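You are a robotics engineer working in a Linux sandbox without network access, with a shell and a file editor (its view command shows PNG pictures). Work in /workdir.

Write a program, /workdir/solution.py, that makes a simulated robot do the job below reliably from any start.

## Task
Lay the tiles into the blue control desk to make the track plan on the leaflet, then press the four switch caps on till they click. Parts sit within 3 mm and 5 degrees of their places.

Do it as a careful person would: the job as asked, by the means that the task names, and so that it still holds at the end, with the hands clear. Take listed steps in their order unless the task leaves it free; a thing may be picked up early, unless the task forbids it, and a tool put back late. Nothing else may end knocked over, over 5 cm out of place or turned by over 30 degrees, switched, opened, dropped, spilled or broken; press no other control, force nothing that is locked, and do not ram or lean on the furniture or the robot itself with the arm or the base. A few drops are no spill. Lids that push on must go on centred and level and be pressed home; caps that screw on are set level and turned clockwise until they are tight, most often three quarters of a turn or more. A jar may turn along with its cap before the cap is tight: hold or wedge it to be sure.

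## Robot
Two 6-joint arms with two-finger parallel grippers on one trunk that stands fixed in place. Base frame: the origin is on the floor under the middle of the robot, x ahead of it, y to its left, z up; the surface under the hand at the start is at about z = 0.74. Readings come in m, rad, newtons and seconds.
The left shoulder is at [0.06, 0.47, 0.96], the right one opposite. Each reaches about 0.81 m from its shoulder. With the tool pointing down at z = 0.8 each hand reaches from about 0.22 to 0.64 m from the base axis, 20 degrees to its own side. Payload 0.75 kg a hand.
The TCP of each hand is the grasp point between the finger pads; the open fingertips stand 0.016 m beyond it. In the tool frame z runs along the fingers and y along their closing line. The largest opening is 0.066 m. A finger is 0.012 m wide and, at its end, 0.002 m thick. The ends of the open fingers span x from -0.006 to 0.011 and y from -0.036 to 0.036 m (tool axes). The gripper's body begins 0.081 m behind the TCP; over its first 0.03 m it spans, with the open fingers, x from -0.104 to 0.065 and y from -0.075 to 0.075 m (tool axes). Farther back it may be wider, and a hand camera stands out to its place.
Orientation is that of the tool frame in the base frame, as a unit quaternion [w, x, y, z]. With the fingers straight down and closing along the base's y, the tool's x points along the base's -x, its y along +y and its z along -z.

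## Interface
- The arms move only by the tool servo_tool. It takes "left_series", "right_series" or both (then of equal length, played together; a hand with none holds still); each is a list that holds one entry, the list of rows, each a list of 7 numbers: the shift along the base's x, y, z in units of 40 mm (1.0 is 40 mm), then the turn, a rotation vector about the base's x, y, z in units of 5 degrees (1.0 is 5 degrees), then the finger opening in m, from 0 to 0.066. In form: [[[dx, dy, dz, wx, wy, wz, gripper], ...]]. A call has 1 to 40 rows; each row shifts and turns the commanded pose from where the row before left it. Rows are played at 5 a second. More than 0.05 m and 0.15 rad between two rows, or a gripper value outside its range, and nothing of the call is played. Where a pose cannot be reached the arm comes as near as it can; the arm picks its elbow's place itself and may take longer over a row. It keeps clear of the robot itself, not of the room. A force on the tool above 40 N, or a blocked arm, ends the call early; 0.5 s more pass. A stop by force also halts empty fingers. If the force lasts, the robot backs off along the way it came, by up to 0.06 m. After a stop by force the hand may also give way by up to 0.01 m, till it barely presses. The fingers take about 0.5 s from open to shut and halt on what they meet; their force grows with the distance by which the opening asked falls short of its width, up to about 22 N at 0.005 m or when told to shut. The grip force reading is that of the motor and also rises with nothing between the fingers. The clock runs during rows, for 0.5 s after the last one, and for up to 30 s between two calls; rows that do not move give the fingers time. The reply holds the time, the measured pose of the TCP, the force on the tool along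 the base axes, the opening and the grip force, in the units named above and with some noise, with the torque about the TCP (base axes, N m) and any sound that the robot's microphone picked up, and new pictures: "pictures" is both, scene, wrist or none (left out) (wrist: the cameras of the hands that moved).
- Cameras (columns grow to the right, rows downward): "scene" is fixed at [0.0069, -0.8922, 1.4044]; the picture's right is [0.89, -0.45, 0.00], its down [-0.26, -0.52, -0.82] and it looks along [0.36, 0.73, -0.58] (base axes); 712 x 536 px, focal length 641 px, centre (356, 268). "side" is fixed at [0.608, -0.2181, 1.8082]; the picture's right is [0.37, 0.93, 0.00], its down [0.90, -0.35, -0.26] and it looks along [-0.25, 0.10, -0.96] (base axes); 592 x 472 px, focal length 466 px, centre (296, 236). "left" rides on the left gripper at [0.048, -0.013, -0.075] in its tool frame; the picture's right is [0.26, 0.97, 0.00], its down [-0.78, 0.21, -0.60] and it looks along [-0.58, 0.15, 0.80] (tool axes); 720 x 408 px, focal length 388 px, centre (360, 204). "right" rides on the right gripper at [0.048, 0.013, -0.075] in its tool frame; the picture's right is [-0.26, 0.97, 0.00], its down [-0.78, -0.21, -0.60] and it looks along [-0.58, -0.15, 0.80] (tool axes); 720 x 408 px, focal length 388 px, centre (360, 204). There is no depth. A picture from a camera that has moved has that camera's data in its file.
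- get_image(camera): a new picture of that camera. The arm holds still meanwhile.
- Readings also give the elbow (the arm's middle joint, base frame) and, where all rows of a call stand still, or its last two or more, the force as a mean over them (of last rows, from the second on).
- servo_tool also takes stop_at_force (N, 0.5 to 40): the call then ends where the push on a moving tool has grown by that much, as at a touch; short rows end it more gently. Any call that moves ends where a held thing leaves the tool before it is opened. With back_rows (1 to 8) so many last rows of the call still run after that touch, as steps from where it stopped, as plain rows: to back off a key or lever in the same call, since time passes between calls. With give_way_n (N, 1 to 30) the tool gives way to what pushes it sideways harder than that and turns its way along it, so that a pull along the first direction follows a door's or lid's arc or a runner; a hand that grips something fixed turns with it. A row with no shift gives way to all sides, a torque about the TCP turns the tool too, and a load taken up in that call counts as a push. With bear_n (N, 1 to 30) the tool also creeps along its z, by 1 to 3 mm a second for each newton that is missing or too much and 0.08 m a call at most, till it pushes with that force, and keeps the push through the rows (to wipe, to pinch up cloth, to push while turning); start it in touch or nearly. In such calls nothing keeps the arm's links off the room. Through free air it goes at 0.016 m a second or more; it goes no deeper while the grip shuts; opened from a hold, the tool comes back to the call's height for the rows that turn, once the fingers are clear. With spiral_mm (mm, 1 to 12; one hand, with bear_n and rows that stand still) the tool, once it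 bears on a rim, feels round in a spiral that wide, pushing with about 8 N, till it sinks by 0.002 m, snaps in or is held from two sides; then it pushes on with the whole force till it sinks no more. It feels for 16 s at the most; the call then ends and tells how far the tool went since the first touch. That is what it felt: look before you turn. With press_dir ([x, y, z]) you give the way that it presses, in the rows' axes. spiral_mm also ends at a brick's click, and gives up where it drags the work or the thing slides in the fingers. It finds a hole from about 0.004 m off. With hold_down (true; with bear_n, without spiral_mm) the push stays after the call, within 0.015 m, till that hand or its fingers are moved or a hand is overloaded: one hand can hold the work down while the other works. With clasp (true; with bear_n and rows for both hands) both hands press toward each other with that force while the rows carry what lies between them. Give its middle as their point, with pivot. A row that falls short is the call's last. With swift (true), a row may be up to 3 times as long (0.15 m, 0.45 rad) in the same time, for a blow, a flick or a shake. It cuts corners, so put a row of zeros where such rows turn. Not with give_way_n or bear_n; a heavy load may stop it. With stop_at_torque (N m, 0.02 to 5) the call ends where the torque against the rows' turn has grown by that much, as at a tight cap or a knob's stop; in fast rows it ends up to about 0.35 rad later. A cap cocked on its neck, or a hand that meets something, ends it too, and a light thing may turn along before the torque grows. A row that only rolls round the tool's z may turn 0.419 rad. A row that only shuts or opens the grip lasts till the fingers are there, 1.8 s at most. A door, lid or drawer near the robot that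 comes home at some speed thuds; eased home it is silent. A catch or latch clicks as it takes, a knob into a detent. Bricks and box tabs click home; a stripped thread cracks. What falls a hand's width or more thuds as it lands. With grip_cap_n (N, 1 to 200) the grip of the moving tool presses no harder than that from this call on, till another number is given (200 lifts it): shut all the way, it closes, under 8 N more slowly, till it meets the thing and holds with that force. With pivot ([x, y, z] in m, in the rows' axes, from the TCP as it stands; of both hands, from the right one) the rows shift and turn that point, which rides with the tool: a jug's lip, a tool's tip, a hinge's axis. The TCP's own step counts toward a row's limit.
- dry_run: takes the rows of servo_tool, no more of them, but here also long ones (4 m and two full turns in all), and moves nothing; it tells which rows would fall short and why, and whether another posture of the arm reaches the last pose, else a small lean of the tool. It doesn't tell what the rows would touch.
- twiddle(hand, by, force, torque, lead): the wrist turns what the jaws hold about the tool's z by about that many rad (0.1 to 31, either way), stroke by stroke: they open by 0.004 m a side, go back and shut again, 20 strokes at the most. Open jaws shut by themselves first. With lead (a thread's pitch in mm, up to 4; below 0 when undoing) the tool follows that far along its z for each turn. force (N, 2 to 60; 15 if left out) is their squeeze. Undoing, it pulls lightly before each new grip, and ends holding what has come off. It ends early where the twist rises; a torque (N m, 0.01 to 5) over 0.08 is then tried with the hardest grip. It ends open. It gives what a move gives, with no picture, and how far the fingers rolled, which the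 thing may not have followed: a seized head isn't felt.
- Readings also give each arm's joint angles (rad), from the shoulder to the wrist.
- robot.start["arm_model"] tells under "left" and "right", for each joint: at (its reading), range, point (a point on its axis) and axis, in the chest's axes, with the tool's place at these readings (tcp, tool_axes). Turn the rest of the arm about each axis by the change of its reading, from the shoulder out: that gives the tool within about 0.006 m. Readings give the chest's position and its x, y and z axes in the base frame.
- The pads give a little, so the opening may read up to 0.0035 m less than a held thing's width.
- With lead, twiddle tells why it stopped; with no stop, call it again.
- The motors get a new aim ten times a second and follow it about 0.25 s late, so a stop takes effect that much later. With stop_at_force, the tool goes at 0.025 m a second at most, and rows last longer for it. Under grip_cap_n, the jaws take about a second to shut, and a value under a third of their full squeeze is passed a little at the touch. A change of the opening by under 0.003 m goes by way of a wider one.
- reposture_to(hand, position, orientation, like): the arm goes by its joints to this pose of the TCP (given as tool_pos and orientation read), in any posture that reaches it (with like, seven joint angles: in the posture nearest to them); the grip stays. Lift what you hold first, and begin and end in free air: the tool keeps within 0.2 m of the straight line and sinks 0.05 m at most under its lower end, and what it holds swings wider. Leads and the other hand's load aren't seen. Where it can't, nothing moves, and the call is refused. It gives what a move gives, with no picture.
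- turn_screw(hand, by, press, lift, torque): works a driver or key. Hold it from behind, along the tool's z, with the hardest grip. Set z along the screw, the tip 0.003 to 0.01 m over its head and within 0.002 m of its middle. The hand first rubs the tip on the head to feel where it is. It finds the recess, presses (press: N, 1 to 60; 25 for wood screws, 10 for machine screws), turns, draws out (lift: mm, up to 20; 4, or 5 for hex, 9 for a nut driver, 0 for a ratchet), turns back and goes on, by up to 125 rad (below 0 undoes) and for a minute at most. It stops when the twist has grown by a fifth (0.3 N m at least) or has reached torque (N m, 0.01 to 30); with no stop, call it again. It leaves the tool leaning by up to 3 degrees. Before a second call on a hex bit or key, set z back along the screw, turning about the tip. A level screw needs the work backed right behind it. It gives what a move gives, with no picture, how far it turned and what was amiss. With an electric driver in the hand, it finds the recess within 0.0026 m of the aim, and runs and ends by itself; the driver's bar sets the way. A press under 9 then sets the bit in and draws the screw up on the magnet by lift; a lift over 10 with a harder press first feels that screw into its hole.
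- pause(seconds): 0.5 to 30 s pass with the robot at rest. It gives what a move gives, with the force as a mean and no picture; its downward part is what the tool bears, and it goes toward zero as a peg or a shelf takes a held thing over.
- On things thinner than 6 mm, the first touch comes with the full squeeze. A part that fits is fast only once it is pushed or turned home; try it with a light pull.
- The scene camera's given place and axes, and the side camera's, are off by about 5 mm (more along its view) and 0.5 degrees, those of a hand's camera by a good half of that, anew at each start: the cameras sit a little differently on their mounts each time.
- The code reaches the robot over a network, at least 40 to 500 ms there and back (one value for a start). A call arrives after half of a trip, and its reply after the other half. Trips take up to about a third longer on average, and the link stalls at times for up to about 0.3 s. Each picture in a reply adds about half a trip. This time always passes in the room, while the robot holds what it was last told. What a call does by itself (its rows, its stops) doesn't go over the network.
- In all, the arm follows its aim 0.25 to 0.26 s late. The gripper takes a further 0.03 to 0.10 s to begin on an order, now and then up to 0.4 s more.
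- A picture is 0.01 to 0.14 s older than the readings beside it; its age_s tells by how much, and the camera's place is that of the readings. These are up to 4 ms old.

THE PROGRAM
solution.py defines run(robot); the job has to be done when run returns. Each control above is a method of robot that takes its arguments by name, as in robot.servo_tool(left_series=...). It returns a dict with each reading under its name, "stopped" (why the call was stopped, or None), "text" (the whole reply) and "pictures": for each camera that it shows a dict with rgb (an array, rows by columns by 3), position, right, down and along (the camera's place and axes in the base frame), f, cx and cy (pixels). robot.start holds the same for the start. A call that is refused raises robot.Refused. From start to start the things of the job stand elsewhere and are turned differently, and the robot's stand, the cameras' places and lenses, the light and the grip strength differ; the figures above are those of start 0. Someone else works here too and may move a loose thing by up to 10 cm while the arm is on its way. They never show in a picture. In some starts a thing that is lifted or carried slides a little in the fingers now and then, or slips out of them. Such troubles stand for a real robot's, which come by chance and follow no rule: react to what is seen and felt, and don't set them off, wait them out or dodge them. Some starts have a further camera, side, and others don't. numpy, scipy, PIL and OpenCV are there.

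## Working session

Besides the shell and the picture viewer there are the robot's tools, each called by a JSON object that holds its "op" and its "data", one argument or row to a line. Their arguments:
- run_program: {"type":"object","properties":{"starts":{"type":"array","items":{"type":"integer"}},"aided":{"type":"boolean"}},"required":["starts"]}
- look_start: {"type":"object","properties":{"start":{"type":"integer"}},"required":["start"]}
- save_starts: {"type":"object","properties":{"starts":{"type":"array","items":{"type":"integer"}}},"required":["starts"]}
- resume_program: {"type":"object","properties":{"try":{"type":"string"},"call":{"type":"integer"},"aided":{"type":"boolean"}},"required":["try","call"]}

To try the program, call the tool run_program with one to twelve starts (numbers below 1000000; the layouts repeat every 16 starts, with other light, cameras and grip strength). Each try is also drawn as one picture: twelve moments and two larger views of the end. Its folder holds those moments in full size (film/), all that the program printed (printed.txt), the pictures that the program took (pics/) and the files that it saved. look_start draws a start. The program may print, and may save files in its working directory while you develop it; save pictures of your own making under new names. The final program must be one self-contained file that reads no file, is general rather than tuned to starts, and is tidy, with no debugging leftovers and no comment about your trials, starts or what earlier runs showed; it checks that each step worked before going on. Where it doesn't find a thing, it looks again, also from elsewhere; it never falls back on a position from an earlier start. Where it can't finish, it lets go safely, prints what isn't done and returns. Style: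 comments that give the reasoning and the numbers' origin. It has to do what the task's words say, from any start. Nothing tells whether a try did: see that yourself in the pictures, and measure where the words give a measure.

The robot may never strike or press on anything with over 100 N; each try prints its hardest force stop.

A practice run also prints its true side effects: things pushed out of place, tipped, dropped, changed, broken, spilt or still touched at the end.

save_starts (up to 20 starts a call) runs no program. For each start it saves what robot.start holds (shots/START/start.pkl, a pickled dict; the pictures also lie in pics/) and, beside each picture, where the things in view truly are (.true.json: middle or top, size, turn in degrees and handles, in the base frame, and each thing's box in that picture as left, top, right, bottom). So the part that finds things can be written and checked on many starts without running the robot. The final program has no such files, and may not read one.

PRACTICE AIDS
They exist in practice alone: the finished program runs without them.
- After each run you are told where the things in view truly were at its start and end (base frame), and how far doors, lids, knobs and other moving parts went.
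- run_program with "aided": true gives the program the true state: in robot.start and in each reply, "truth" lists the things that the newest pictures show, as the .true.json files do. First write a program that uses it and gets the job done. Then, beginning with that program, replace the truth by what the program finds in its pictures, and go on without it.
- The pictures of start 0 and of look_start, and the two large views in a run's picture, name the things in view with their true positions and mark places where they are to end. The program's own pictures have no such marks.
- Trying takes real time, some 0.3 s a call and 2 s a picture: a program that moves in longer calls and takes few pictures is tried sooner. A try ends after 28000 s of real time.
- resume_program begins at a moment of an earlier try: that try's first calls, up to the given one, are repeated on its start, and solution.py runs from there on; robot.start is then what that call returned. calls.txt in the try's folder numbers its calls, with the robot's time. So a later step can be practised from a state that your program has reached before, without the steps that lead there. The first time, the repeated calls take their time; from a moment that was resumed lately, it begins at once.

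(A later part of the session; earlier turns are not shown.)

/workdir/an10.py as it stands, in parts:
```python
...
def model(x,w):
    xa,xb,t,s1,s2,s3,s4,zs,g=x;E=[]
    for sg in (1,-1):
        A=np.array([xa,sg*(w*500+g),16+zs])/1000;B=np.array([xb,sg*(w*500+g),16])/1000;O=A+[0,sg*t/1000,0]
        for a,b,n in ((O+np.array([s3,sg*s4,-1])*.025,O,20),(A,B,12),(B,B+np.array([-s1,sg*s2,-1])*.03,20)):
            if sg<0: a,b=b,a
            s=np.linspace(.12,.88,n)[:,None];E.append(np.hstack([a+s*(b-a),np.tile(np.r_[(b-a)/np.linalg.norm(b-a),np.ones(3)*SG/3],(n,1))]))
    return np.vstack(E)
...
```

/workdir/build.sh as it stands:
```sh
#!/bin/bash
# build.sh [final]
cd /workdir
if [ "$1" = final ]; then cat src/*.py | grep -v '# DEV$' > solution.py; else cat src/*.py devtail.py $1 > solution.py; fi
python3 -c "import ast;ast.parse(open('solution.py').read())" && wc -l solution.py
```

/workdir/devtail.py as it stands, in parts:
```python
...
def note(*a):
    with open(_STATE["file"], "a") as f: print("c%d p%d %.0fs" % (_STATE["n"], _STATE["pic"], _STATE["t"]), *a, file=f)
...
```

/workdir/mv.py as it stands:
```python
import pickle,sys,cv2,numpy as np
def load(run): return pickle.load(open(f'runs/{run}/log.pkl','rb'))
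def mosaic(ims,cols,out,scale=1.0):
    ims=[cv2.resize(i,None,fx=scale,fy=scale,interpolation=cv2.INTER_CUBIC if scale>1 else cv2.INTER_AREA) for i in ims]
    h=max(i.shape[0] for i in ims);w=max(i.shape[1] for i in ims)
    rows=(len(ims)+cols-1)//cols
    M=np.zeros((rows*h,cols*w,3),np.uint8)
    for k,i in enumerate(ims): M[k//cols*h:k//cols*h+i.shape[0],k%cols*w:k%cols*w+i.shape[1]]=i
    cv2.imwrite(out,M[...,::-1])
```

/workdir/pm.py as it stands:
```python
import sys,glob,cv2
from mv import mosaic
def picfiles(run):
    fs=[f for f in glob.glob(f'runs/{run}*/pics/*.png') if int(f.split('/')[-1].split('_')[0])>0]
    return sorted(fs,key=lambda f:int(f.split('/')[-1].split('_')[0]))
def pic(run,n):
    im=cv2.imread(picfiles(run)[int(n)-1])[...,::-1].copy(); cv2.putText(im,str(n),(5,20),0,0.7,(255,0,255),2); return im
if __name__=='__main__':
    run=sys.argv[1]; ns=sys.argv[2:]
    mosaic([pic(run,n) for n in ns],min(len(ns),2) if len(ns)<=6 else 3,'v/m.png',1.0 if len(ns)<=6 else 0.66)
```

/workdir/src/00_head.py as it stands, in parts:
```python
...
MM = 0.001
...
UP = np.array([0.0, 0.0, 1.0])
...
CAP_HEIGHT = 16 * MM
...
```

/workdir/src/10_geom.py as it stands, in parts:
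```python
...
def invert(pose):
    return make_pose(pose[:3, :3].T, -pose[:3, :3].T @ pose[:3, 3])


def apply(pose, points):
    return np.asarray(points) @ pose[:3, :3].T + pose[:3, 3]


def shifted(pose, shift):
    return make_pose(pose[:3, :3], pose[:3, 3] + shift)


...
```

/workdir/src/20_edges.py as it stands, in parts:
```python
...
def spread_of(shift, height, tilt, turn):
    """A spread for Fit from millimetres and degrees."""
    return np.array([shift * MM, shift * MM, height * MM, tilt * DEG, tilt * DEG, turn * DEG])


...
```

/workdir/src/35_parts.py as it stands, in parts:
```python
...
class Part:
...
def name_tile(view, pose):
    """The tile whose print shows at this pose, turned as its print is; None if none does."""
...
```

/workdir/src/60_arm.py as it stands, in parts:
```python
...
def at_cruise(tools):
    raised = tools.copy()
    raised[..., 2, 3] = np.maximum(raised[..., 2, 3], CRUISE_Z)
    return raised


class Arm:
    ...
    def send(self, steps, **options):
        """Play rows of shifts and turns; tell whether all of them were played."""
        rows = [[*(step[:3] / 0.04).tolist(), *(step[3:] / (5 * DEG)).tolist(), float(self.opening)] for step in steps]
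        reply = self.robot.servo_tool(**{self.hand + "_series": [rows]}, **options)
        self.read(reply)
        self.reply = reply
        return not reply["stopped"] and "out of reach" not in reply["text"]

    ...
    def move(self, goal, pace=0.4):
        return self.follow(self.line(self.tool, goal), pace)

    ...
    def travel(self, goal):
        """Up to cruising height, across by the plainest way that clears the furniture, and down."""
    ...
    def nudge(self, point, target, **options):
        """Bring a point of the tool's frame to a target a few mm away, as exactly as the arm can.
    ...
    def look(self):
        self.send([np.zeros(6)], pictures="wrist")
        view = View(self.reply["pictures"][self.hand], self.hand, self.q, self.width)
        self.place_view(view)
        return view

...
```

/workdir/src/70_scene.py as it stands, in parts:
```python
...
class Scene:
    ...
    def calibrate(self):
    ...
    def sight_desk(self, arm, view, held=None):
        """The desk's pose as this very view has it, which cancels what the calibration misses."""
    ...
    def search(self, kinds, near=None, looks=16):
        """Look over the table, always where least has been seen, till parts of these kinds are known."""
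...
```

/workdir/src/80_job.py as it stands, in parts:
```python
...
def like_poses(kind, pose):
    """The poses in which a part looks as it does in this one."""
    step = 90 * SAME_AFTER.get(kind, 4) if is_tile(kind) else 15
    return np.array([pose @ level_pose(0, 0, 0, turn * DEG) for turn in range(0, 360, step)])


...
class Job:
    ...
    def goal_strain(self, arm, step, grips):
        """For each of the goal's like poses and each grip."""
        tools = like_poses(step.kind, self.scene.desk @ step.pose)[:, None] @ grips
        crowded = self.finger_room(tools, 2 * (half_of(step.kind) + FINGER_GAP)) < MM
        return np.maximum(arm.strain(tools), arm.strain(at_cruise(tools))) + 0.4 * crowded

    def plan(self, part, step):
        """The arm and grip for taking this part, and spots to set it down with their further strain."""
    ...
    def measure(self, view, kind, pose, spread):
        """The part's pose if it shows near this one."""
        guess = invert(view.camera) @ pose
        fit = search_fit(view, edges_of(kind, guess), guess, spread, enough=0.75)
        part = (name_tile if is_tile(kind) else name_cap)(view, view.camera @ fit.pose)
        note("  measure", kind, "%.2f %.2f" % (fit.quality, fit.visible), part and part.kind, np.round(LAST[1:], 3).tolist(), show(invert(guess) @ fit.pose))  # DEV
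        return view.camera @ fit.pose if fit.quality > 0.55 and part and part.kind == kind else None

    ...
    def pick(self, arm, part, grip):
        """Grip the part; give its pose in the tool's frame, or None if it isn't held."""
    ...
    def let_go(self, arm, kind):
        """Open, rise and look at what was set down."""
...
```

View /workdir/v/m.png

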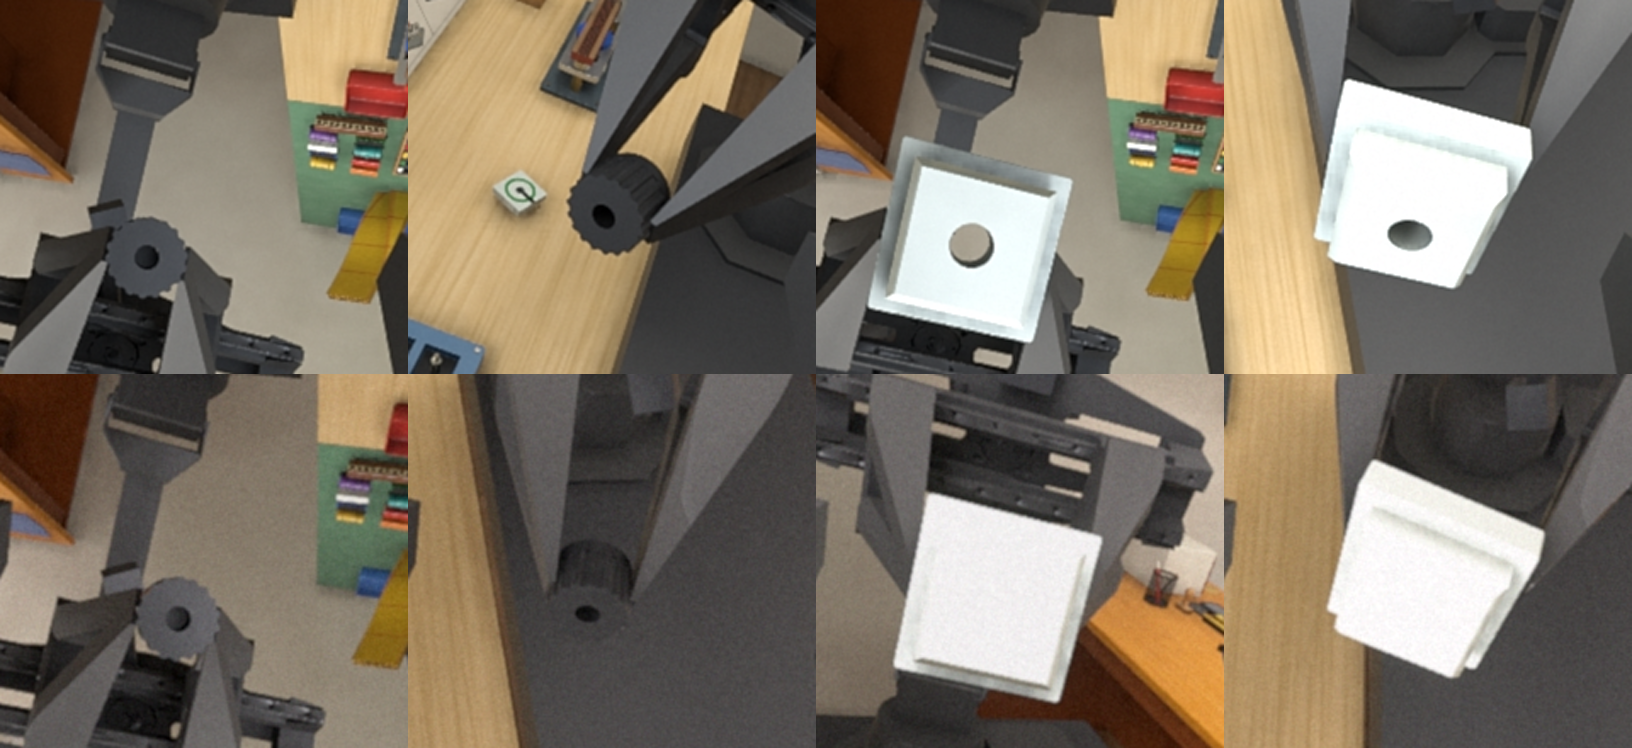

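```bash
cd /workdir
cat > x2.py <<'E'

def main(robot):
    job = Job(robot); scene = job.scene
    scene.calibrate()
    scene.search([step.kind for step in job.steps[12:]])
    rng = np.random.default_rng(int(robot.start["left_tool_pos"][0] * 1e4))
    for k, step in enumerate(job.steps[12:]):
        kind = step.kind
        plans = [(*job.plan(part, step), part) for part in scene.loose if part.kind == kind]
        if not plans: continue
        strain, arm, grip, spots, onward, part = min(plans, key=lambda plan: plan[0])
        if job.goal_strain(arm, step, grip[None]).min() > 9: continue
        held = job.pick(arm, part, grip)
        if held is None: continue
        grip = invert(held)
        goal = like_poses(kind, step.pose)[job.goal_strain(arm, step, grip[None])[:, 0].argmin()]
        arm.travel(at_cruise(scene.desk @ goal @ grip))
        arm.move(shifted(scene.desk @ goal @ grip, UP * 20 * MM))
        view = arm.look()
        pose = job.measure(view, kind, arm.tool @ held, spread_of(1.5, 1.5, 1, 1))
        if pose is not None: held = invert(arm.tool) @ pose
        place = scene.sight_desk(arm, view, Part(kind, arm.tool @ held)) @ goal
        bottom = -UP * CAP_HEIGHT; point, target = apply(held, bottom), apply(place, bottom)
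        def off(): return (apply(arm.tool, point) - target) * 1000
        arm.move(shifted(place @ invert(held), UP * 16 * MM))
        def probe(d):
            arm.nudge(point, target + d + UP * 15 * MM)
            arm.nudge(point, target + d + UP * 13.5 * MM); a = off()
            arm.nudge(point, target + d + UP * 10 * MM); b = off()
            arm.nudge(point, apply(arm.tool, point) - UP * 3 * MM)
            note("PROBE", arm.hand, k, d[:2] * 1000, a, b, off())
            return off()[2] < 9
        for i in range(7):
            probe(np.r_[rng.uniform(-1.8, 1.8, 2), 0] * MM)
            arm.nudge(point, apply(arm.tool, point) * (1, 1, 0) + UP * (target[2] + 16 * MM))
        mode = (k + int(robot.start["left_tool_pos"][0] * 1e4)) % 3
        if mode == 0:
            arm.nudge(point, target + np.array([2, 1, 14]) * MM)
            arm.send([np.zeros(6)] * 5, bear_n=15, press_dir=[0, 0, -1], spiral_mm=4)
            note("SPIRAL", off(), arm.reply[arm.hand + "_wrist_force"])
        else:
            for _ in range(4):
                if probe(np.zeros(3)): break
            if mode == 1:
                for f in (4, 8, 12, 16, 20):
                    arm.send([np.zeros(6)] * 8, bear_n=f, press_dir=[0, 0, -1])
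                    note("BEAR", f, off(), arm.reply[arm.hand + "_wrist_force"])
                    if "click" in arm.reply["text"]: break
            else:
                for _ in range(14):
                    arm.nudge(point, apply(arm.tool, point) - UP * 3 * MM)
                    note("PUSH", off(), arm.reply[arm.hand + "_wrist_force"], (arm.aim - arm.q) * 1000)
                    if "click" in arm.reply["text"]: break
        job.measure(arm.look(), kind, arm.tool @ held, spread_of(1.5, 2.5, 3, 1))
        if mode == 2:
            arm.send([np.array([0, 0, 0.005, 0, 0, 0])] * 3)
        view = job.let_go(arm, kind)
        place = scene.sight_desk(arm, view, Part(kind, place)) @ goal
        job.measure(view, kind, place, spread_of(2, 3, 3, 2))
        scene.fitted.append(step)
E
./build.sh x2.py
```

```text
1485 solution.py
```

{"op": "run_program", "data": {
  "starts": [1,2,4,6],
  "aided": true
}}

```text
start 1: the program ran to its end; ended at 434 s after 231 calls; force stops 0; side effects: none; picture: runs/010_start1/film.png
truly, at the start (base frame, m): buffer stop tile middle [0.256, -0.216, 0.751], turned -27.0 degrees; platform tile middle [0.432, 0.243, 0.751], turned 92.0 degrees; curve tile middle [0.423, -0.293, 0.751], turned -67.0 degrees; engine shed tile middle [0.459, 0.153, 0.751], turned -145.0 degrees; signal tile middle [0.248, -0.054, 0.751], turned -22.0 degrees; points tile middle [0.261, -0.436, 0.751], turned -129.0 degrees; points tile middle [0.592, 0.181, 0.751], turned 175.0 degrees; mirrored points tile middle [0.33, 0.065, 0.751], turned 167.0 degrees; blank tile middle [0.609, -0.448, 0.751], turned 142.0 degrees; curve tile middle [0.372, 0.171, 0.751], turned 111.0 degrees; straight tile middle [0.215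, 0.17, 0.751], turned 94.0 degrees; turntable tile middle [0.343, -0.422, 0.751], turned -27.0 degrees; black switch cap middle [0.291, 0.131, 0.748], turned -17.0 degrees; black switch cap middle [0.292, -0.308, 0.748], turned -166.0 degrees; black switch cap middle [0.487, -0.285, 0.748], turned 37.0 degrees; green switch cap middle [0.419, 0.041, 0.748], turned -44.0 degrees
truly, at the end (base frame, m): buffer stop tile middle [0.256, -0.216, 0.751], turned -27.0 degrees; platform tile middle [0.432, 0.243, 0.751], turned 92.0 degrees; curve tile middle [0.423, -0.293, 0.751], turned -67.0 degrees; engine shed tile middle [0.459, 0.153, 0.751], turned -145.0 degrees; signal tile middle [0.248, -0.054, 0.751], turned -22.0 degrees; points tile middle [0.261, -0.436, 0.751], turned -129.0 degrees; points tile middle [0.592, 0.181, 0.751], turned 175.0 degrees; mirrored points tile middle [0.33, 0.065, 0.751], turned 167.0 degrees; blank tile middle [0.609, -0.448, 0.751], turned 142.0 degrees; curve tile middle [0.372, 0.171, 0.751], turned 111.0 degrees; straight tile middle [0.215, 0.17, 0.751], turned 94.0 degrees; turntable tile middle [0.343, -0.422, 0.751], turned -27.0 degrees; black switch cap middle [0.384, -0.175, 0.785], turned -101.0 degrees; black switch cap middle [0.387, -0.113, 0.778], turned 105.0 degrees; black switch cap middle [0.385, -0.083, 0.785], turned -50.0 degrees; green switch cap middle [0.419, 0.041, 0.748], turned -44.0 degrees

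start 2: the program ran to its end; ended at 490 s after 306 calls; force stops 0; side effects: none; picture: runs/010_start2/film.png
truly, at the start (base frame, m): buffer stop tile middle [0.261, -0.117, 0.751], turned -1.0 degrees; platform tile middle [0.438, 0.123, 0.751], turned -105.0 degrees; curve tile middle [0.489, -0.474, 0.751], turned 137.0 degrees; engine shed tile middle [0.619, 0.217, 0.751], turned 150.0 degrees; signal tile middle [0.285, 0.021, 0.751], turned 122.0 degrees; points tile middle [0.533, -0.279, 0.751], turned 26.0 degrees; points tile middle [0.445, 0.191, 0.751], turned -176.0 degrees; mirrored points tile middle [0.358, -0.226, 0.751], turned 119.0 degrees; blank tile middle [0.64, -0.342, 0.751], turned 76.0 degrees; curve tile middle [0.493, 0.259, 0.751], turned 85.0 degrees; straight tile middle [0.352, 0.175, 0.751], turned 81.0 degrees; turntable tile middle [0.256, -0.287, 0.751], turned 166.0 degrees; black switch cap middle [0.296, 0.126, 0.748], turned -90.0 degrees; black switch cap middle [0.349, -0.321, 0.748], turned -178.0 degrees; black switch cap middle [0.483, -0.336, 0.748], turned -92.0 degrees; green switch cap middle [0.548, -0.093, 0.748], turned 124.0 degrees
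truly, at the end (base frame, m): buffer stop tile middle [0.261, -0.117, 0.751], turned -1.0 degrees; platform tile middle [0.438, 0.123, 0.751], turned -105.0 degrees; curve tile middle [0.489, -0.474, 0.751], turned 137.0 degrees; engine shed tile middle [0.619, 0.217, 0.751], turned 150.0 degrees; signal tile middle [0.285, 0.021, 0.751], turned 122.0 degrees; points tile middle [0.533, -0.279, 0.751], turned 26.0 degrees; points tile middle [0.445, 0.191, 0.751], turned -176.0 degrees; mirrored points tile middle [0.358, -0.226, 0.751], turned 119.0 degrees; blank tile middle [0.64, -0.342, 0.751], turned 76.0 degrees; curve tile middle [0.493, 0.259, 0.751], turned 85.0 degrees; straight tile middle [0.352, 0.175, 0.751], turned 81.0 degrees; turntable tile middle [0.256, -0.287, 0.751], turned 166.0 degrees; black switch cap middle [0.434, -0.125, 0.785], turned -179.0 degrees; black switch cap middle [0.442, -0.065, 0.773], turned 94.0 degrees; black switch cap middle [0.434, -0.017, 0.778], turned 172.0 degrees; green switch cap middle [0.388, -0.125, 0.785], turned 29.0 degrees

start 4: the program ran to its end; ended at 593 s after 309 calls; force stops 0; side effects: none; picture: runs/010_start4/film.png
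truly, at the start (base frame, m): buffer stop tile middle [0.323, -0.251, 0.751], turned 179.0 degrees; platform tile middle [0.679, 0.233, 0.751], turned -128.0 degrees; curve tile middle [0.455, -0.239, 0.751], turned 29.0 degrees; engine shed tile middle [0.402, 0.211, 0.751], turned -84.0 degrees; signal tile middle [0.29, 0.095, 0.751], turned -179.0 degrees; points tile middle [0.467, -0.35, 0.751], turned -30.0 degrees; points tile middle [0.44, 0.125, 0.751], turned -21.0 degrees; mirrored points tile middle [0.235, -0.175, 0.751], turned -128.0 degrees; blank tile middle [0.217, -0.3, 0.751], turned -87.0 degrees; curve tile middle [0.477, 0.224, 0.751], turned 101.0 degrees; straight tile middle [0.255, 0.176, 0.751], turned -180.0 degrees; turntable tile middle [0.376, -0.354, 0.751], turned 10.0 degrees; black switch cap middle [0.617, 0.194, 0.748], turned 95.0 degrees; black switch cap middle [0.384, -0.232, 0.748], turned -175.0 degrees; black switch cap middle [0.537, -0.361, 0.748], turned -150.0 degrees; green switch cap middle [0.291, 0.234, 0.748], turned 14.0 degrees
truly, at the end (base frame, m): buffer stop tile middle [0.323, -0.251, 0.751], turned 179.0 degrees; platform tile middle [0.679, 0.233, 0.751], turned -128.0 degrees; curve tile middle [0.455, -0.239, 0.751], turned 29.0 degrees; engine shed tile middle [0.402, 0.211, 0.751], turned -84.0 degrees; signal tile middle [0.29, 0.095, 0.751], turned -179.0 degrees; points tile middle [0.467, -0.35, 0.751], turned -30.0 degrees; points tile middle [0.44, 0.125, 0.751], turned -21.0 degrees; mirrored points tile middle [0.235, -0.175, 0.751], turned -128.0 degrees; blank tile middle [0.217, -0.3, 0.751], turned -87.0 degrees; curve tile middle [0.477, 0.224, 0.751], turned 101.0 degrees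; straight tile middle [0.255, 0.176, 0.751], turned -180.0 degrees; turntable tile middle [0.376, -0.354, 0.751], turned 10.0 degrees; black switch cap middle [0.396, -0.12, 0.776], turned 125.0 degrees; black switch cap middle [0.376, -0.012, 0.775], turned 115.0 degrees; black switch cap middle [0.381, -0.072, 0.785], turned 120.0 degrees; green switch cap middle [0.346, -0.135, 0.774], turned 119.0 degrees

start 6: the program ran to its end; ended at 284 s after 146 calls; force stops 0; side effects: none; picture: runs/010_start6/film.png
truly, at the start (base frame, m): buffer stop tile middle [0.447, -0.209, 0.751], turned 167.0 degrees; platform tile middle [0.544, 0.099, 0.751], turned -20.0 degrees; curve tile middle [0.328, -0.096, 0.751], turned -91.0 degrees; engine shed tile middle [0.315, 0.194, 0.751], turned 120.0 degrees; signal tile middle [0.306, 0.016, 0.751], turned -165.0 degrees; points tile middle [0.583, -0.216, 0.751], turned -109.0 degrees; points tile middle [0.582, 0.239, 0.751], turned 176.0 degrees; mirrored points tile middle [0.288, -0.298, 0.751], turned -27.0 degrees; blank tile middle [0.342, -0.402, 0.751], turned -66.0 degrees; curve tile middle [0.486, 0.182, 0.751], turned -90.0 degrees; straight tile middle [0.441, 0.268, 0.751], turned -1.0 degrees; turntable tile middle [0.605, -0.314, 0.751], turned -18.0 degrees; black switch cap middle [0.72, 0.284, 0.748], turned 2.0 degrees; black switch cap middle [0.635, -0.375, 0.748], turned -117.0 degrees; black switch cap middle [0.605, -0.046, 0.748], turned 7.0 degrees; green switch cap middle [0.446, 0.089, 0.748], turned 156.0 degrees
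truly, at the end (base frame, m): buffer stop tile middle [0.447, -0.209, 0.751], turned 167.0 degrees; platform tile middle [0.544, 0.099, 0.751], turned -20.0 degrees; curve tile middle [0.328, -0.096, 0.751], turned -91.0 degrees; engine shed tile middle [0.315, 0.194, 0.751], turned 120.0 degrees; signal tile middle [0.306, 0.016, 0.751], turned -165.0 degrees; points tile middle [0.583, -0.216, 0.751], turned -109.0 degrees; points tile middle [0.582, 0.239, 0.751], turned 176.0 degrees; mirrored points tile middle [0.288, -0.298, 0.751], turned -27.0 degrees; blank tile middle [0.342, -0.402, 0.751], turned -66.0 degrees; curve tile middle [0.486, 0.182, 0.751], turned -90.0 degrees; straight tile middle [0.441, 0.268, 0.751], turned -1.0 degrees; turntable tile middle [0.605, -0.314, 0.751], turned -18.0 degrees; black switch cap middle [0.72, 0.284, 0.748], turned 2.0 degrees; black switch cap middle [0.486, -0.032, 0.785], turned -73.0 degrees; black switch cap middle [0.605, -0.046, 0.748], turned 7.0 degrees; green switch cap middle [0.421, 0.17, 0.748], turned 153.0 degrees
```

```bash
cd /workdir && for s in 1 2; do echo start $s; grep "PROBE\|SPIRAL\|BEAR\|PUSH\|!!\|measure\|width" runs/010_start$s/dbg.txt | sed 's/black cap \[0[^]]*\]//; s/green cap \[0[^]]*\]//' | cut -d' ' -f2,4- | cut -c1-260; done
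```

```text
start 1
p16   measure black cap 0.90 1.00  [-0.1  0.8 -0.7] [-0.5 -0.  -0. ]
p16   width 19.1 [ 1.7 -0.4  0.1] [-0.4 -0.4  0.2]
p17   measure black cap 0.91 0.63  [-1.3  0.7  0.8] [-0.6 -1.7 -0. ]
p18   measure black cap 0.78 0.64  [-0.6  0.4 -1.3] [ 0.6 -0.1  0. ]
p18 PROBE right 0 [0.7 1.6] [ 0.9  2.3 14.3] [0.4 0.3 9.2] [0.8 0.5 7.8]
p18 PROBE right 0 [-0.1  1.6] [-0.3  1.6 14.1] [ 0.6  2.6 10.8] [0.6 2.7 9.3]
p18 PROBE right 0 [ 0.6 -1.4] [ 0.5 -1.7 13.3] [ 0.6 -1.6 10. ] [ 0.5 -1.5  9. ]
p18 PROBE right 0 [-0.5  0.9] [-0.6  0.6 13.6] [-0.5  0.8  9.9] [0.3 1.3 8.1]
p18 PROBE right 0 [-0.8 -0.9] [-1.2 -0.9 12.8] [-1.3 -1.4  9.3] [-1.1 -1.   8.9]
p18 PROBE right 0 [0.4 0.9] [-0.9 -0.7 12.5] [0.3 1.  8.2] [0.4 0.6 5.3]
p18 PROBE right 0 [-1.4 -0.2] [-1.3  0.  13.4] [-0.8  0.6 12.4] [-1.3  0.1  9.6]
p18 PROBE right 0 [0. 0.] [-1.9 -1.1 11.6] [ 1.3  0.3 12.4] [ 1.9  1.2 10.7]
p18 PROBE right 0 [0. 0.] [-1.3 -1.  11.9] [ 0.3  1.  10.7] [0.3 0.9 8. ]
p18 BEAR 4 [ 1.   1.7 -0.4] [-1.6, -2.6, 10.3]
p18   !! None ['heard: snap']
p18 BEAR 8 [ 0.9  1.3 -1.3] [-0.9, -0.3, 10.4]
p18 BEAR 12 [ 1.   1.4 -1.4] [-2.0, -2.2, 13.7]
p18 BEAR 16 [ 1.1  1.8 -1.8] [-4.1, -4.4, 18.1]
p18 BEAR 20 [ 1.8  4.1 -7.6] [-2.5, -1.1, 18.5]
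p19   measure black cap 0.77 0.58  [ 2.4 -0.6  6.8] [-0.  -0.5 -0. ]
p20   measure black cap 0.71 1.00  [-0.9  0.4 -0.2] [-0.4 -0.2  0.1]
p21   measure black cap 0.90 1.00  [ 1.2  2.6 -0.5] [ 0.3  0.1 -0. ]
p21   width 19.0 [0.8 1.7 0.3] [-0.5  0.1 -0.1]
p22   measure black cap 0.91 0.61  [ 0.3 -0.4  0.7] [-0.3  1.2 -0. ]
p23   measure black cap 0.82 0.63  [ 0.8 -0.2 -1.5] [-0.8  0.6 -0. ]
p23 PROBE right 1 [-0.3 -0.4] [-0.4 -0.1 14.5] [ 0.9  1.1 12. ] [0.7 1.  8.9]
p23 PROBE right 1 [-1.1 -1.4] [-0.7 -1.2 13.4] [-1.1 -1.3 10.6] [0.6 0.2 8.6]
p23 PROBE right 1 [-1.2  0.8] [-1.5  1.2 13.4] [-0.6  2.  11.1] [-0.3  2.5  8.4]
p23 PROBE right 1 [-1.2 -1.4] [-1.1 -1.8 13.5] [-0.8 -1.3 10.7] [ 0.5 -0.2  9.2]
p23 PROBE right 1 [1.  1.3] [ 1.5  1.8 13.8] [ 1.8  1.9 10.9] [2.1 2.2 8.8]
p23 PROBE right 1 [-1.6  0.9] [-2.   0.8 12.9] [-0.8  2.1 10.9] [-0.7  2.   8.5]
p23 PROBE right 1 [-1.2 -1.7] [-1.2 -1.7 13.8] [-0.1 -0.5 11.2] [0.6 0.1 9.2]
p23 PROBE right 1 [0. 0.] [ 1.3  0.8 14.7] [-1.1  0.7  9.6] [-0.5  1.3  8.2]
p23 PUSH [0.5 2.6 8.4] [-8.2, -9.2, 7.9] [-13.5 -27.2 -39.3  30.   66.7 -29.8]
p23 PUSH [1.4 4.1 7.8] [-8.9, -8.5, 11.4] [-13.7 -24.8 -36.   30.4  63.  -30.6]
p23 PUSH [2.5 6.5 6.8] [3.3, 3.5, 12.9] [-16.1 -28.3 -15.9  28.7  60.6 -31.4]
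p23 PUSH [2.9 7.1 6.4] [-1.3, 1.9, 16.3] [-15.9 -23.1 -12.4  26.5  53.7 -29. ]
p23 PUSH [3.2 9.1 4.9] [-6.3, -5.5, 13.3] [-16.1 -22.8 -22.8  23.1  59.7 -23.6]
p23 PUSH [ 3.4 10.4  4. ] [-3.9, -2.7, 15.0] [-17.1 -20.2 -21.2  23.4  55.5 -23.7]
p23 PUSH [ 3.5 13.1  0.3] [4.4, 9.4, 14.0] [-20.4 -26.6  -6.6  21.4  63.5 -26. ]
p23 PUSH [ 1.9 14.7 -5.9] [4.3, 10.7, 6.1] [-26.5 -32.2  -6.5  21.3  69.2 -23.5]
p23 PUSH [-0.8 14.7 -9.3] [-5.1, -0.5, 4.9] [-29.7 -34.  -19.8  21.3  66.4 -24.7]
p23 PUSH [-0.6 15.3 -9.9] [-5.3, -0.7, 8.9] [-28.3 -29.4 -20.9  18.7  62.8 -23.2]
p23 PUSH [ -0.   16.2 -11. ] [2.7, 7.1, 14.6] [-28.5 -31.1  -2.9  19.7  56.6 -25.1]
p23 PUSH [  0.5  16.7 -11.2] [1.0, 4.1, 17.3] [-30.7 -24.4  -3.3  20.4  54.4 -28. ]
p23 PUSH [  1.4  17.  -11.2] [-8.7, -5.5, 18.2] [-30.  -18.5 -18.   22.6  59.2 -29.6]
p23 PUSH [  2.6  17.6 -11.3] [-7.5, -6.9, 21.1] [-27.8 -15.  -14.9  22.8  52.4 -28.1]
p24   measure black cap 0.72 0.60  [-1.6 -0.5 -3.7] [ -3.3 -17.2   0.5]
p25   measure black cap 0.24 1.00  [-7.5  0.1 16. ] [-11.6   4.9   1.8]
p26   measure black cap 0.92 1.00  [-0.2 -0.4  0.7] [-0.3  0.1 -0. ]
p26   width 18.8 [-2.5 -0.7  2. ] [ 0.3 -0.6  0.8]
p27   measure black cap 0.80 0.68  [-0.7  1.7  2.5] [ 1.   4.  -0.4]
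p28   measure black cap 0.69 0.71  [-0.  -0.2 -1. ] [-1.5 -0.8  0.3]
p28 PROBE right 2 [-0.5  0.7] [-0.6  1.  14. ] [-0.4  1.1 10.4] [-0.3  0.5  8.6]
p28 PROBE right 2 [0.8 1.4] [ 1.5  1.8 14.3] [ 1.8  2.1 10.7] [1.6 1.8 8.2]
p28 PROBE right 2 [-0.2 -0.2] [-0.8  0.3 13.7] [ 0.   0.3 10.5] [0.4 0.3 8.6]
p28 PROBE right 2 [1.5 1.5] [ 0.9  1.5 13.6] [1.9 2.4 9.7] [1.7 2.1 8.1]
p28 PROBE right 2 [ 1.2 -0.1] [ 0.7  0.2 14. ] [ 2.1  0.1 11.1] [2.9 0.3 9. ]
p28 PROBE right 2 [1.1 1. ] [ 0.7  0.5 13.5] [ 2.   2.1 11.6] [1.7 2.4 8.6]
p28 PROBE right 2 [0.4 0.8] [-0.1  0.3 12.8] [ 0.1  1.2 11.2] [1.1 1.8 8.7]
p28   !! stopped in row 5 (right hand): it sank and bears again, or is held from two sides; the commanded pose is now the measured one ['the right tool went since the first touch: [-0.0051, -0.0044, -0.0111]', 'stopped in row 5 (right hand): it sank and bears 
p28 SPIRAL [-0.1  0.9 -2.8] [-2.3, -1.2, 2.5]
p29   measure black cap 0.75 0.72  [-0.1  1.  -0.3] [ 0.6 -0.4 -0.4]
p30   measure black cap 0.67 1.00  [-0.2 -0.5 -1.9] [1.  1.9 1.4]
p31   measure green cap 0.74 0.26 None [0.044, 0.096, 0.952] [-1.2 -1.5 -1.5] [0.2 0.4 0. ]
start 2
p22   measure black cap 0.97 1.00  [ 0.1  2.3 -3.4] [ 0.4  0.8 -0. ]
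p22   width 19.0 [-0.   0.4 -0.2] [-0.1 -0.3 -0.2]
p23   measure black cap 0.83 0.66  [-0.3 -0.  -0.3] [ 0.1  0.9 -0. ]
p24   measure black cap 0.77 0.63  [ 0.7 -0.3 -1.5] [-0.5  0.5  0.1]
p24 PROBE right 0 [0.1 1.3] [ 0.7  0.8 13.2] [ 1.3  2.3 12.4] [1.1 2.3 9.2]
p24 PROBE right 0 [-0.8 -0.2] [-1.5  0.1 13. ] [-1.  -0.5  9. ] [-0.9 -1.5  4.2]
p24 PROBE right 0 [0.4 0.4] [ 0.7 -0.1 12.7] [ 0.1  0.6 10.3] [0.  0.8 8.3]
p24 PROBE right 0 [1.2 0.9] [ 1.9  0.6 13.8] [0.5 0.4 9.1] [1.1 1.2 8.2]
p24 PROBE right 0 [-1.  -0.2] [-1.5 -2.   9.8] [-1.6  0.1  9.9] [-1.   0.8  8. ]
p24 PROBE right 0 [-1.3 -1.6] [-2.3 -1.9 12.3] [ 0.1 -0.3 12.7] [-1.  -1.6  7.9]
p24 PROBE right 0 [-0.5 -0.3] [-1.1 -1.  10.8] [-0.1 -0.6 10.4] [-0.   0.1  8.4]
p24 PROBE right 0 [0. 0.] [-0.7 -0.7 11.6] [-0.   0.3 10.3] [0.6 0.7 8.3]
p24 BEAR 4 [1.2 1.6 8. ] [2.1, 1.6, 7.2]
p24 BEAR 8 [2.3 3.1 7.9] [5.7, 6.4, 11.6]
p24 BEAR 12 [3.4 5.2 7.3] [3.8, 4.5, 13.5]
p24 BEAR 16 [4.1 9.1 4.4] [3.4, 4.6, 15.8]
p24 BEAR 20 [ -0.5  15.4 -11.2] [3.5, 6.2, 10.9]
p25   measure black cap 0.69 0.66  [-2.5 -0.5 -4.6] [ -2.9 -16.3  -1.1]
p26   measure black cap 0.21 1.00  [-9.1 -0.3 22.1] [-9.8  2.2  0.8]
p27   measure black cap 0.90 1.00  [-1.7  0.1 -2. ] [ 0.2  0.5 -0. ]
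p27   width 19.0 [-0.   0.5  0.6] [ 0.4 -0.3  0.3]
p28   measure black cap 0.83 0.67  [ 0.4 -0.2 -0.1] [ 1.8 -0.2  0.1]
p29   measure black cap 0.77 0.68  [ 1.  -0.5 -2.3] [-1.1 -0.5 -0. ]
p29 PROBE right 1 [1.  1.2] [ 2.2  2.  14.6] [ 1.4  1.8 11.5] [1.8 2.8 9.7]
p29 PROBE right 1 [-0.4 -1.8] [-0.8 -1.7 13.3] [-1.2 -2.3  9.6] [-0.1 -1.5  8. ]
p29 PROBE right 1 [1.4 1.7] [ 2.1  3.3 13.9] [ 1.3  2.1 10.8] [2.  2.2 8.5]
p29 PROBE right 1 [1.  1.1] [ 0.6  1.2 13.7] [ 1.8  1.8 10.8] [ 3.4  3.2 10.6]
p29 PROBE right 1 [1.2 0.9] [ 1.7  1.8 14.9] [ 1.7  1.9 11.1] [ 3.2  3.2 10.6]
p29 PROBE right 1 [-0.1 -1.7] [-1.1 -2.1 12.7] [ 0.7 -1.  11.6] [ 0.8 -0.9  8.9]
p29 PROBE right 1 [0.9 1.4] [ 1.1  2.6 14.2] [ 2.6  0.9 11.3] [3.2 1.2 9.7]
p29 PROBE right 1 [0. 0.] [-0.6  0.1 13.6] [ 1.8  0.9 11.8] [ 2.9  1.9 10.5]
p29 PROBE right 1 [0. 0.] [-1.3 -1.  12.9] [ 2.4  2.4 13. ] [ 2.8  2.7 10.8]
p29 PROBE right 1 [0. 0.] [ 0.   0.  13.1] [ 0.1 -0.   9.8] [0.9 0.6 8.1]
p29 PUSH [1.5 1.8 6.4] [3.9, 3.5, 5.9] [-12.1 -44.5 -28.6  23.4  65.8 -12.3]
p29 PUSH [2.2 2.3 6.3] [-1.5, -1.6, 10.0] [-10.1 -38.5 -23.8  21.8  59.  -13.8]
p29 PUSH [3.1 3.  6.2] [-11.5, -11.5, 9.7] [-10.8 -33.1 -39.8  21.   67.4 -11.1]
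p29 PUSH [4.1 4.5 6.1] [-11.2, -10.8, 11.8] [ -8.4 -33.3 -30.9  19.2  58.4  -9.1]
p29 PUSH [5.5 6.7 4.7] [6.6, 6.3, 11.5] [ -6.9 -39.5 -13.   19.5  60.7 -10.1]
p29 PUSH [5.9 8.5 3.6] [6.1, 7.2, 13.5] [-13.  -32.2 -12.6  17.9  64.  -14.5]
p29 PUSH [6.2 8.9 3.4] [-8.9, -7.4, 12.7] [-12.3 -26.6 -29.6  14.6  71.  -10.8]
p29 PUSH [ 6.2 10.1  2.1] [-7.1, -5.4, 12.1] [-11.6 -25.3 -27.9  14.8  68.  -10.6]
p29 PUSH [ 4.5 12.1 -7.8] [10.3, 13.1, 3.7] [-14.6 -46.6 -10.7  16.8  74.3 -11.3]
p29 PUSH [ 4.3 12.5 -8.2] [5.3, 8.7, 9.3] [-20.3 -38.9  -8.2  18.3  66.9 -16.3]
p29 PUSH [ 4.3 13.1 -8.6] [-9.5, -5.8, 9.3] [-20.3 -36.2 -19.9  15.4  67.7 -13.9]
p29 PUSH [ 4.4 13.6 -9.1] [-7.3, -3.7, 11.1] [-18.4 -32.2 -20.4  15.5  63.9 -11.2]
p29 PUSH [  4.9  14.9 -13.6] [8.0, 9.9, 12.1] [-16.7 -44.9   0.3  15.8  61.8 -12. ]
p29 PUSH [  5.4  15.1 -13.9] [4.3, 5.9, 14.5] [-21.4 -34.1  -4.4  16.3  64.3 -14.5]
p30   measure black cap 0.65 0.70  [-2.2  0.1  0. ] [ -7.  -11.8  -0. ]
p31   measure black cap 0.32 1.00 None [0.048, 0.149, 0.914] [-1.3 -3.9 -2.8] [-13.5   0.9  -4.7]
p32   measure black cap 0.88 1.00  [-2.5  0.5  1. ] [0.7 0.3 0. ]
p32   width 19.0 [ 0.7 -0.1  0.1] [-0.1 -0.3 -0.1]
p33   measure black cap 0.89 0.70  [-0.4 -0.7  0.5] [0.8 1.7 0.1]
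p34   measure black cap 0.69 0.71  [-0.3 -0.1 -1.5] [-0.   1.6 -0.3]
p34 PROBE right 2 [ 0.8 -0.4] [ 0.8 -0.1 14.2] [ 1.7 -0.4 10.7] [ 1.3 -0.7  8. ]
p34 PROBE right 2 [ 0.9 -0.5] [ 0.5 -0.5 13.3] [ 0.5 -0.  10. ] [0.7 0.4 8. ]
p34 PROBE right 2 [-0.2 -1.6] [ 0.1 -1.7 13.7] [ 0.8 -0.2 11.4] [ 0.8 -0.1  9.2]
p34 PROBE right 2 [1.1 1.2] [ 2.2  2.7 15.3] [-0.7  0.2  8.1] [-0.3  1.1  6.2]
p34 PROBE right 2 [0.7 1. ] [ 1.2  1.8 14.4] [ 1.4  2.1 10.5] [1.6 2.2 8.2]
p34 PROBE right 2 [-0.7  0. ] [-0.3 -0.1 13.4] [-2.  -1.1  8.7] [-1.  -0.3  8. ]
p34 PROBE right 2 [-1.5 -0.5] [-1.3 -1.4 12.8] [-0.3  0.7 11.7] [-0.6  1.2  9.2]
p34   !! stopped in row 5 (right hand): it sank and bears again, or is held from two sides; the commanded pose is now the measured one ['the right tool went since the first touch: [-0.0039, -0.0032, -0.0102]', 'heard: snap', 'stopped in row 5 (right hand): it 
p34 SPIRAL [ 0.2  1.2 -2.4] [2.3, 3.0, 4.2]
p35   measure black cap 0.75 0.76  [-0.1  0.1  0.1] [ 2.9 -0.   3.4]
p36   measure black cap 0.57 1.00  [-0.2  0.  -2.4] [ 0.7 -1.7 -0.5]
p37   measure green cap 0.81 1.00  [-2.   0.5 -2.7] [ 0.9 -0.3  0. ]
p37   width 18.6 [-0.5  0.4  2.4] [ 0.5  0.7 -0.4]
p38   measure green cap 0.71 0.69  [-0.6  0.5  1.5] [ 0.9 -0.5  1.8]
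p39   measure green cap 0.64 0.68  [-0.9  0.2 -3.6] [2.  3.3 1.6]
p39 PROBE right 3 [ 0.3 -1.7] [ 0.8 -1.  14.8] [ 0.8 -0.4 11. ] [ 0.5 -0.8  6.6]
p39 PROBE right 3 [-1.7  1.7] [-0.5  3.3 15.2] [-0.8  1.8 11.5] [-0.4  2.5  8.2]
p39 PROBE right 3 [ 1.1 -0.5] [ 0.4  0.7 15.1] [ 2.5  1.1 12.6] [ 3.4  1.3 10.7]
p39 PROBE right 3 [ 0.2 -1.7] [-0.2 -2.4 12.9] [ 0.4 -1.1 10.6] [ 1.5 -0.4  8.5]
p39 PROBE right 3 [-0.8 -0.2] [-0.4  0.6 15. ] [-0.4  0.  10.5] [0.8 0.5 8.8]
p39 PROBE right 3 [-0.9 -1.3] [-0.6 -0.9 14.2] [-0.4 -0.9 10.9] [-0.3 -0.6  9.1]
p39 PROBE right 3 [-0.3  1. ] [ 0.2  2.  14.7] [ 1.1  2.4 11.2] [1.2 3.  9.4]
p39 PROBE right 3 [0. 0.] [-0.5 -0.6 13.6] [ 1.3  2.1 12.7] [ 1.9  2.2 10.7]
p39 PROBE right 3 [0. 0.] [-0.1  0.4 13.9] [ 0.6 -0.3 10.5] [0.6 0.2 8.7]
p39 BEAR 4 [ 1.1  2.  -4.5] [-0.3, -0.5, 7.8]
p39   !! None ['heard: snap']
p39 BEAR 8 [ 1.3  1.8 -5.5] [-0.6, 1.3, 10.7]
p39 BEAR 12 [ 1.4  2.  -5.6] [-1.2, 0.4, 15.0]
p39 BEAR 16 [ 1.5  2.1 -5.8] [-3.1, -2.2, 18.1]
p39 BEAR 20 [ 1.4  2.1 -5.9] [-4.9, -3.0, 22.0]
p40   measure green cap 0.63 0.70  [ 0.2 -0.2  0.5] [0.  1.  0.6]
p41   measure green cap 0.62 1.00  [-1.3  0.1 -5.1] [-0.5  3.9  0.6]
```

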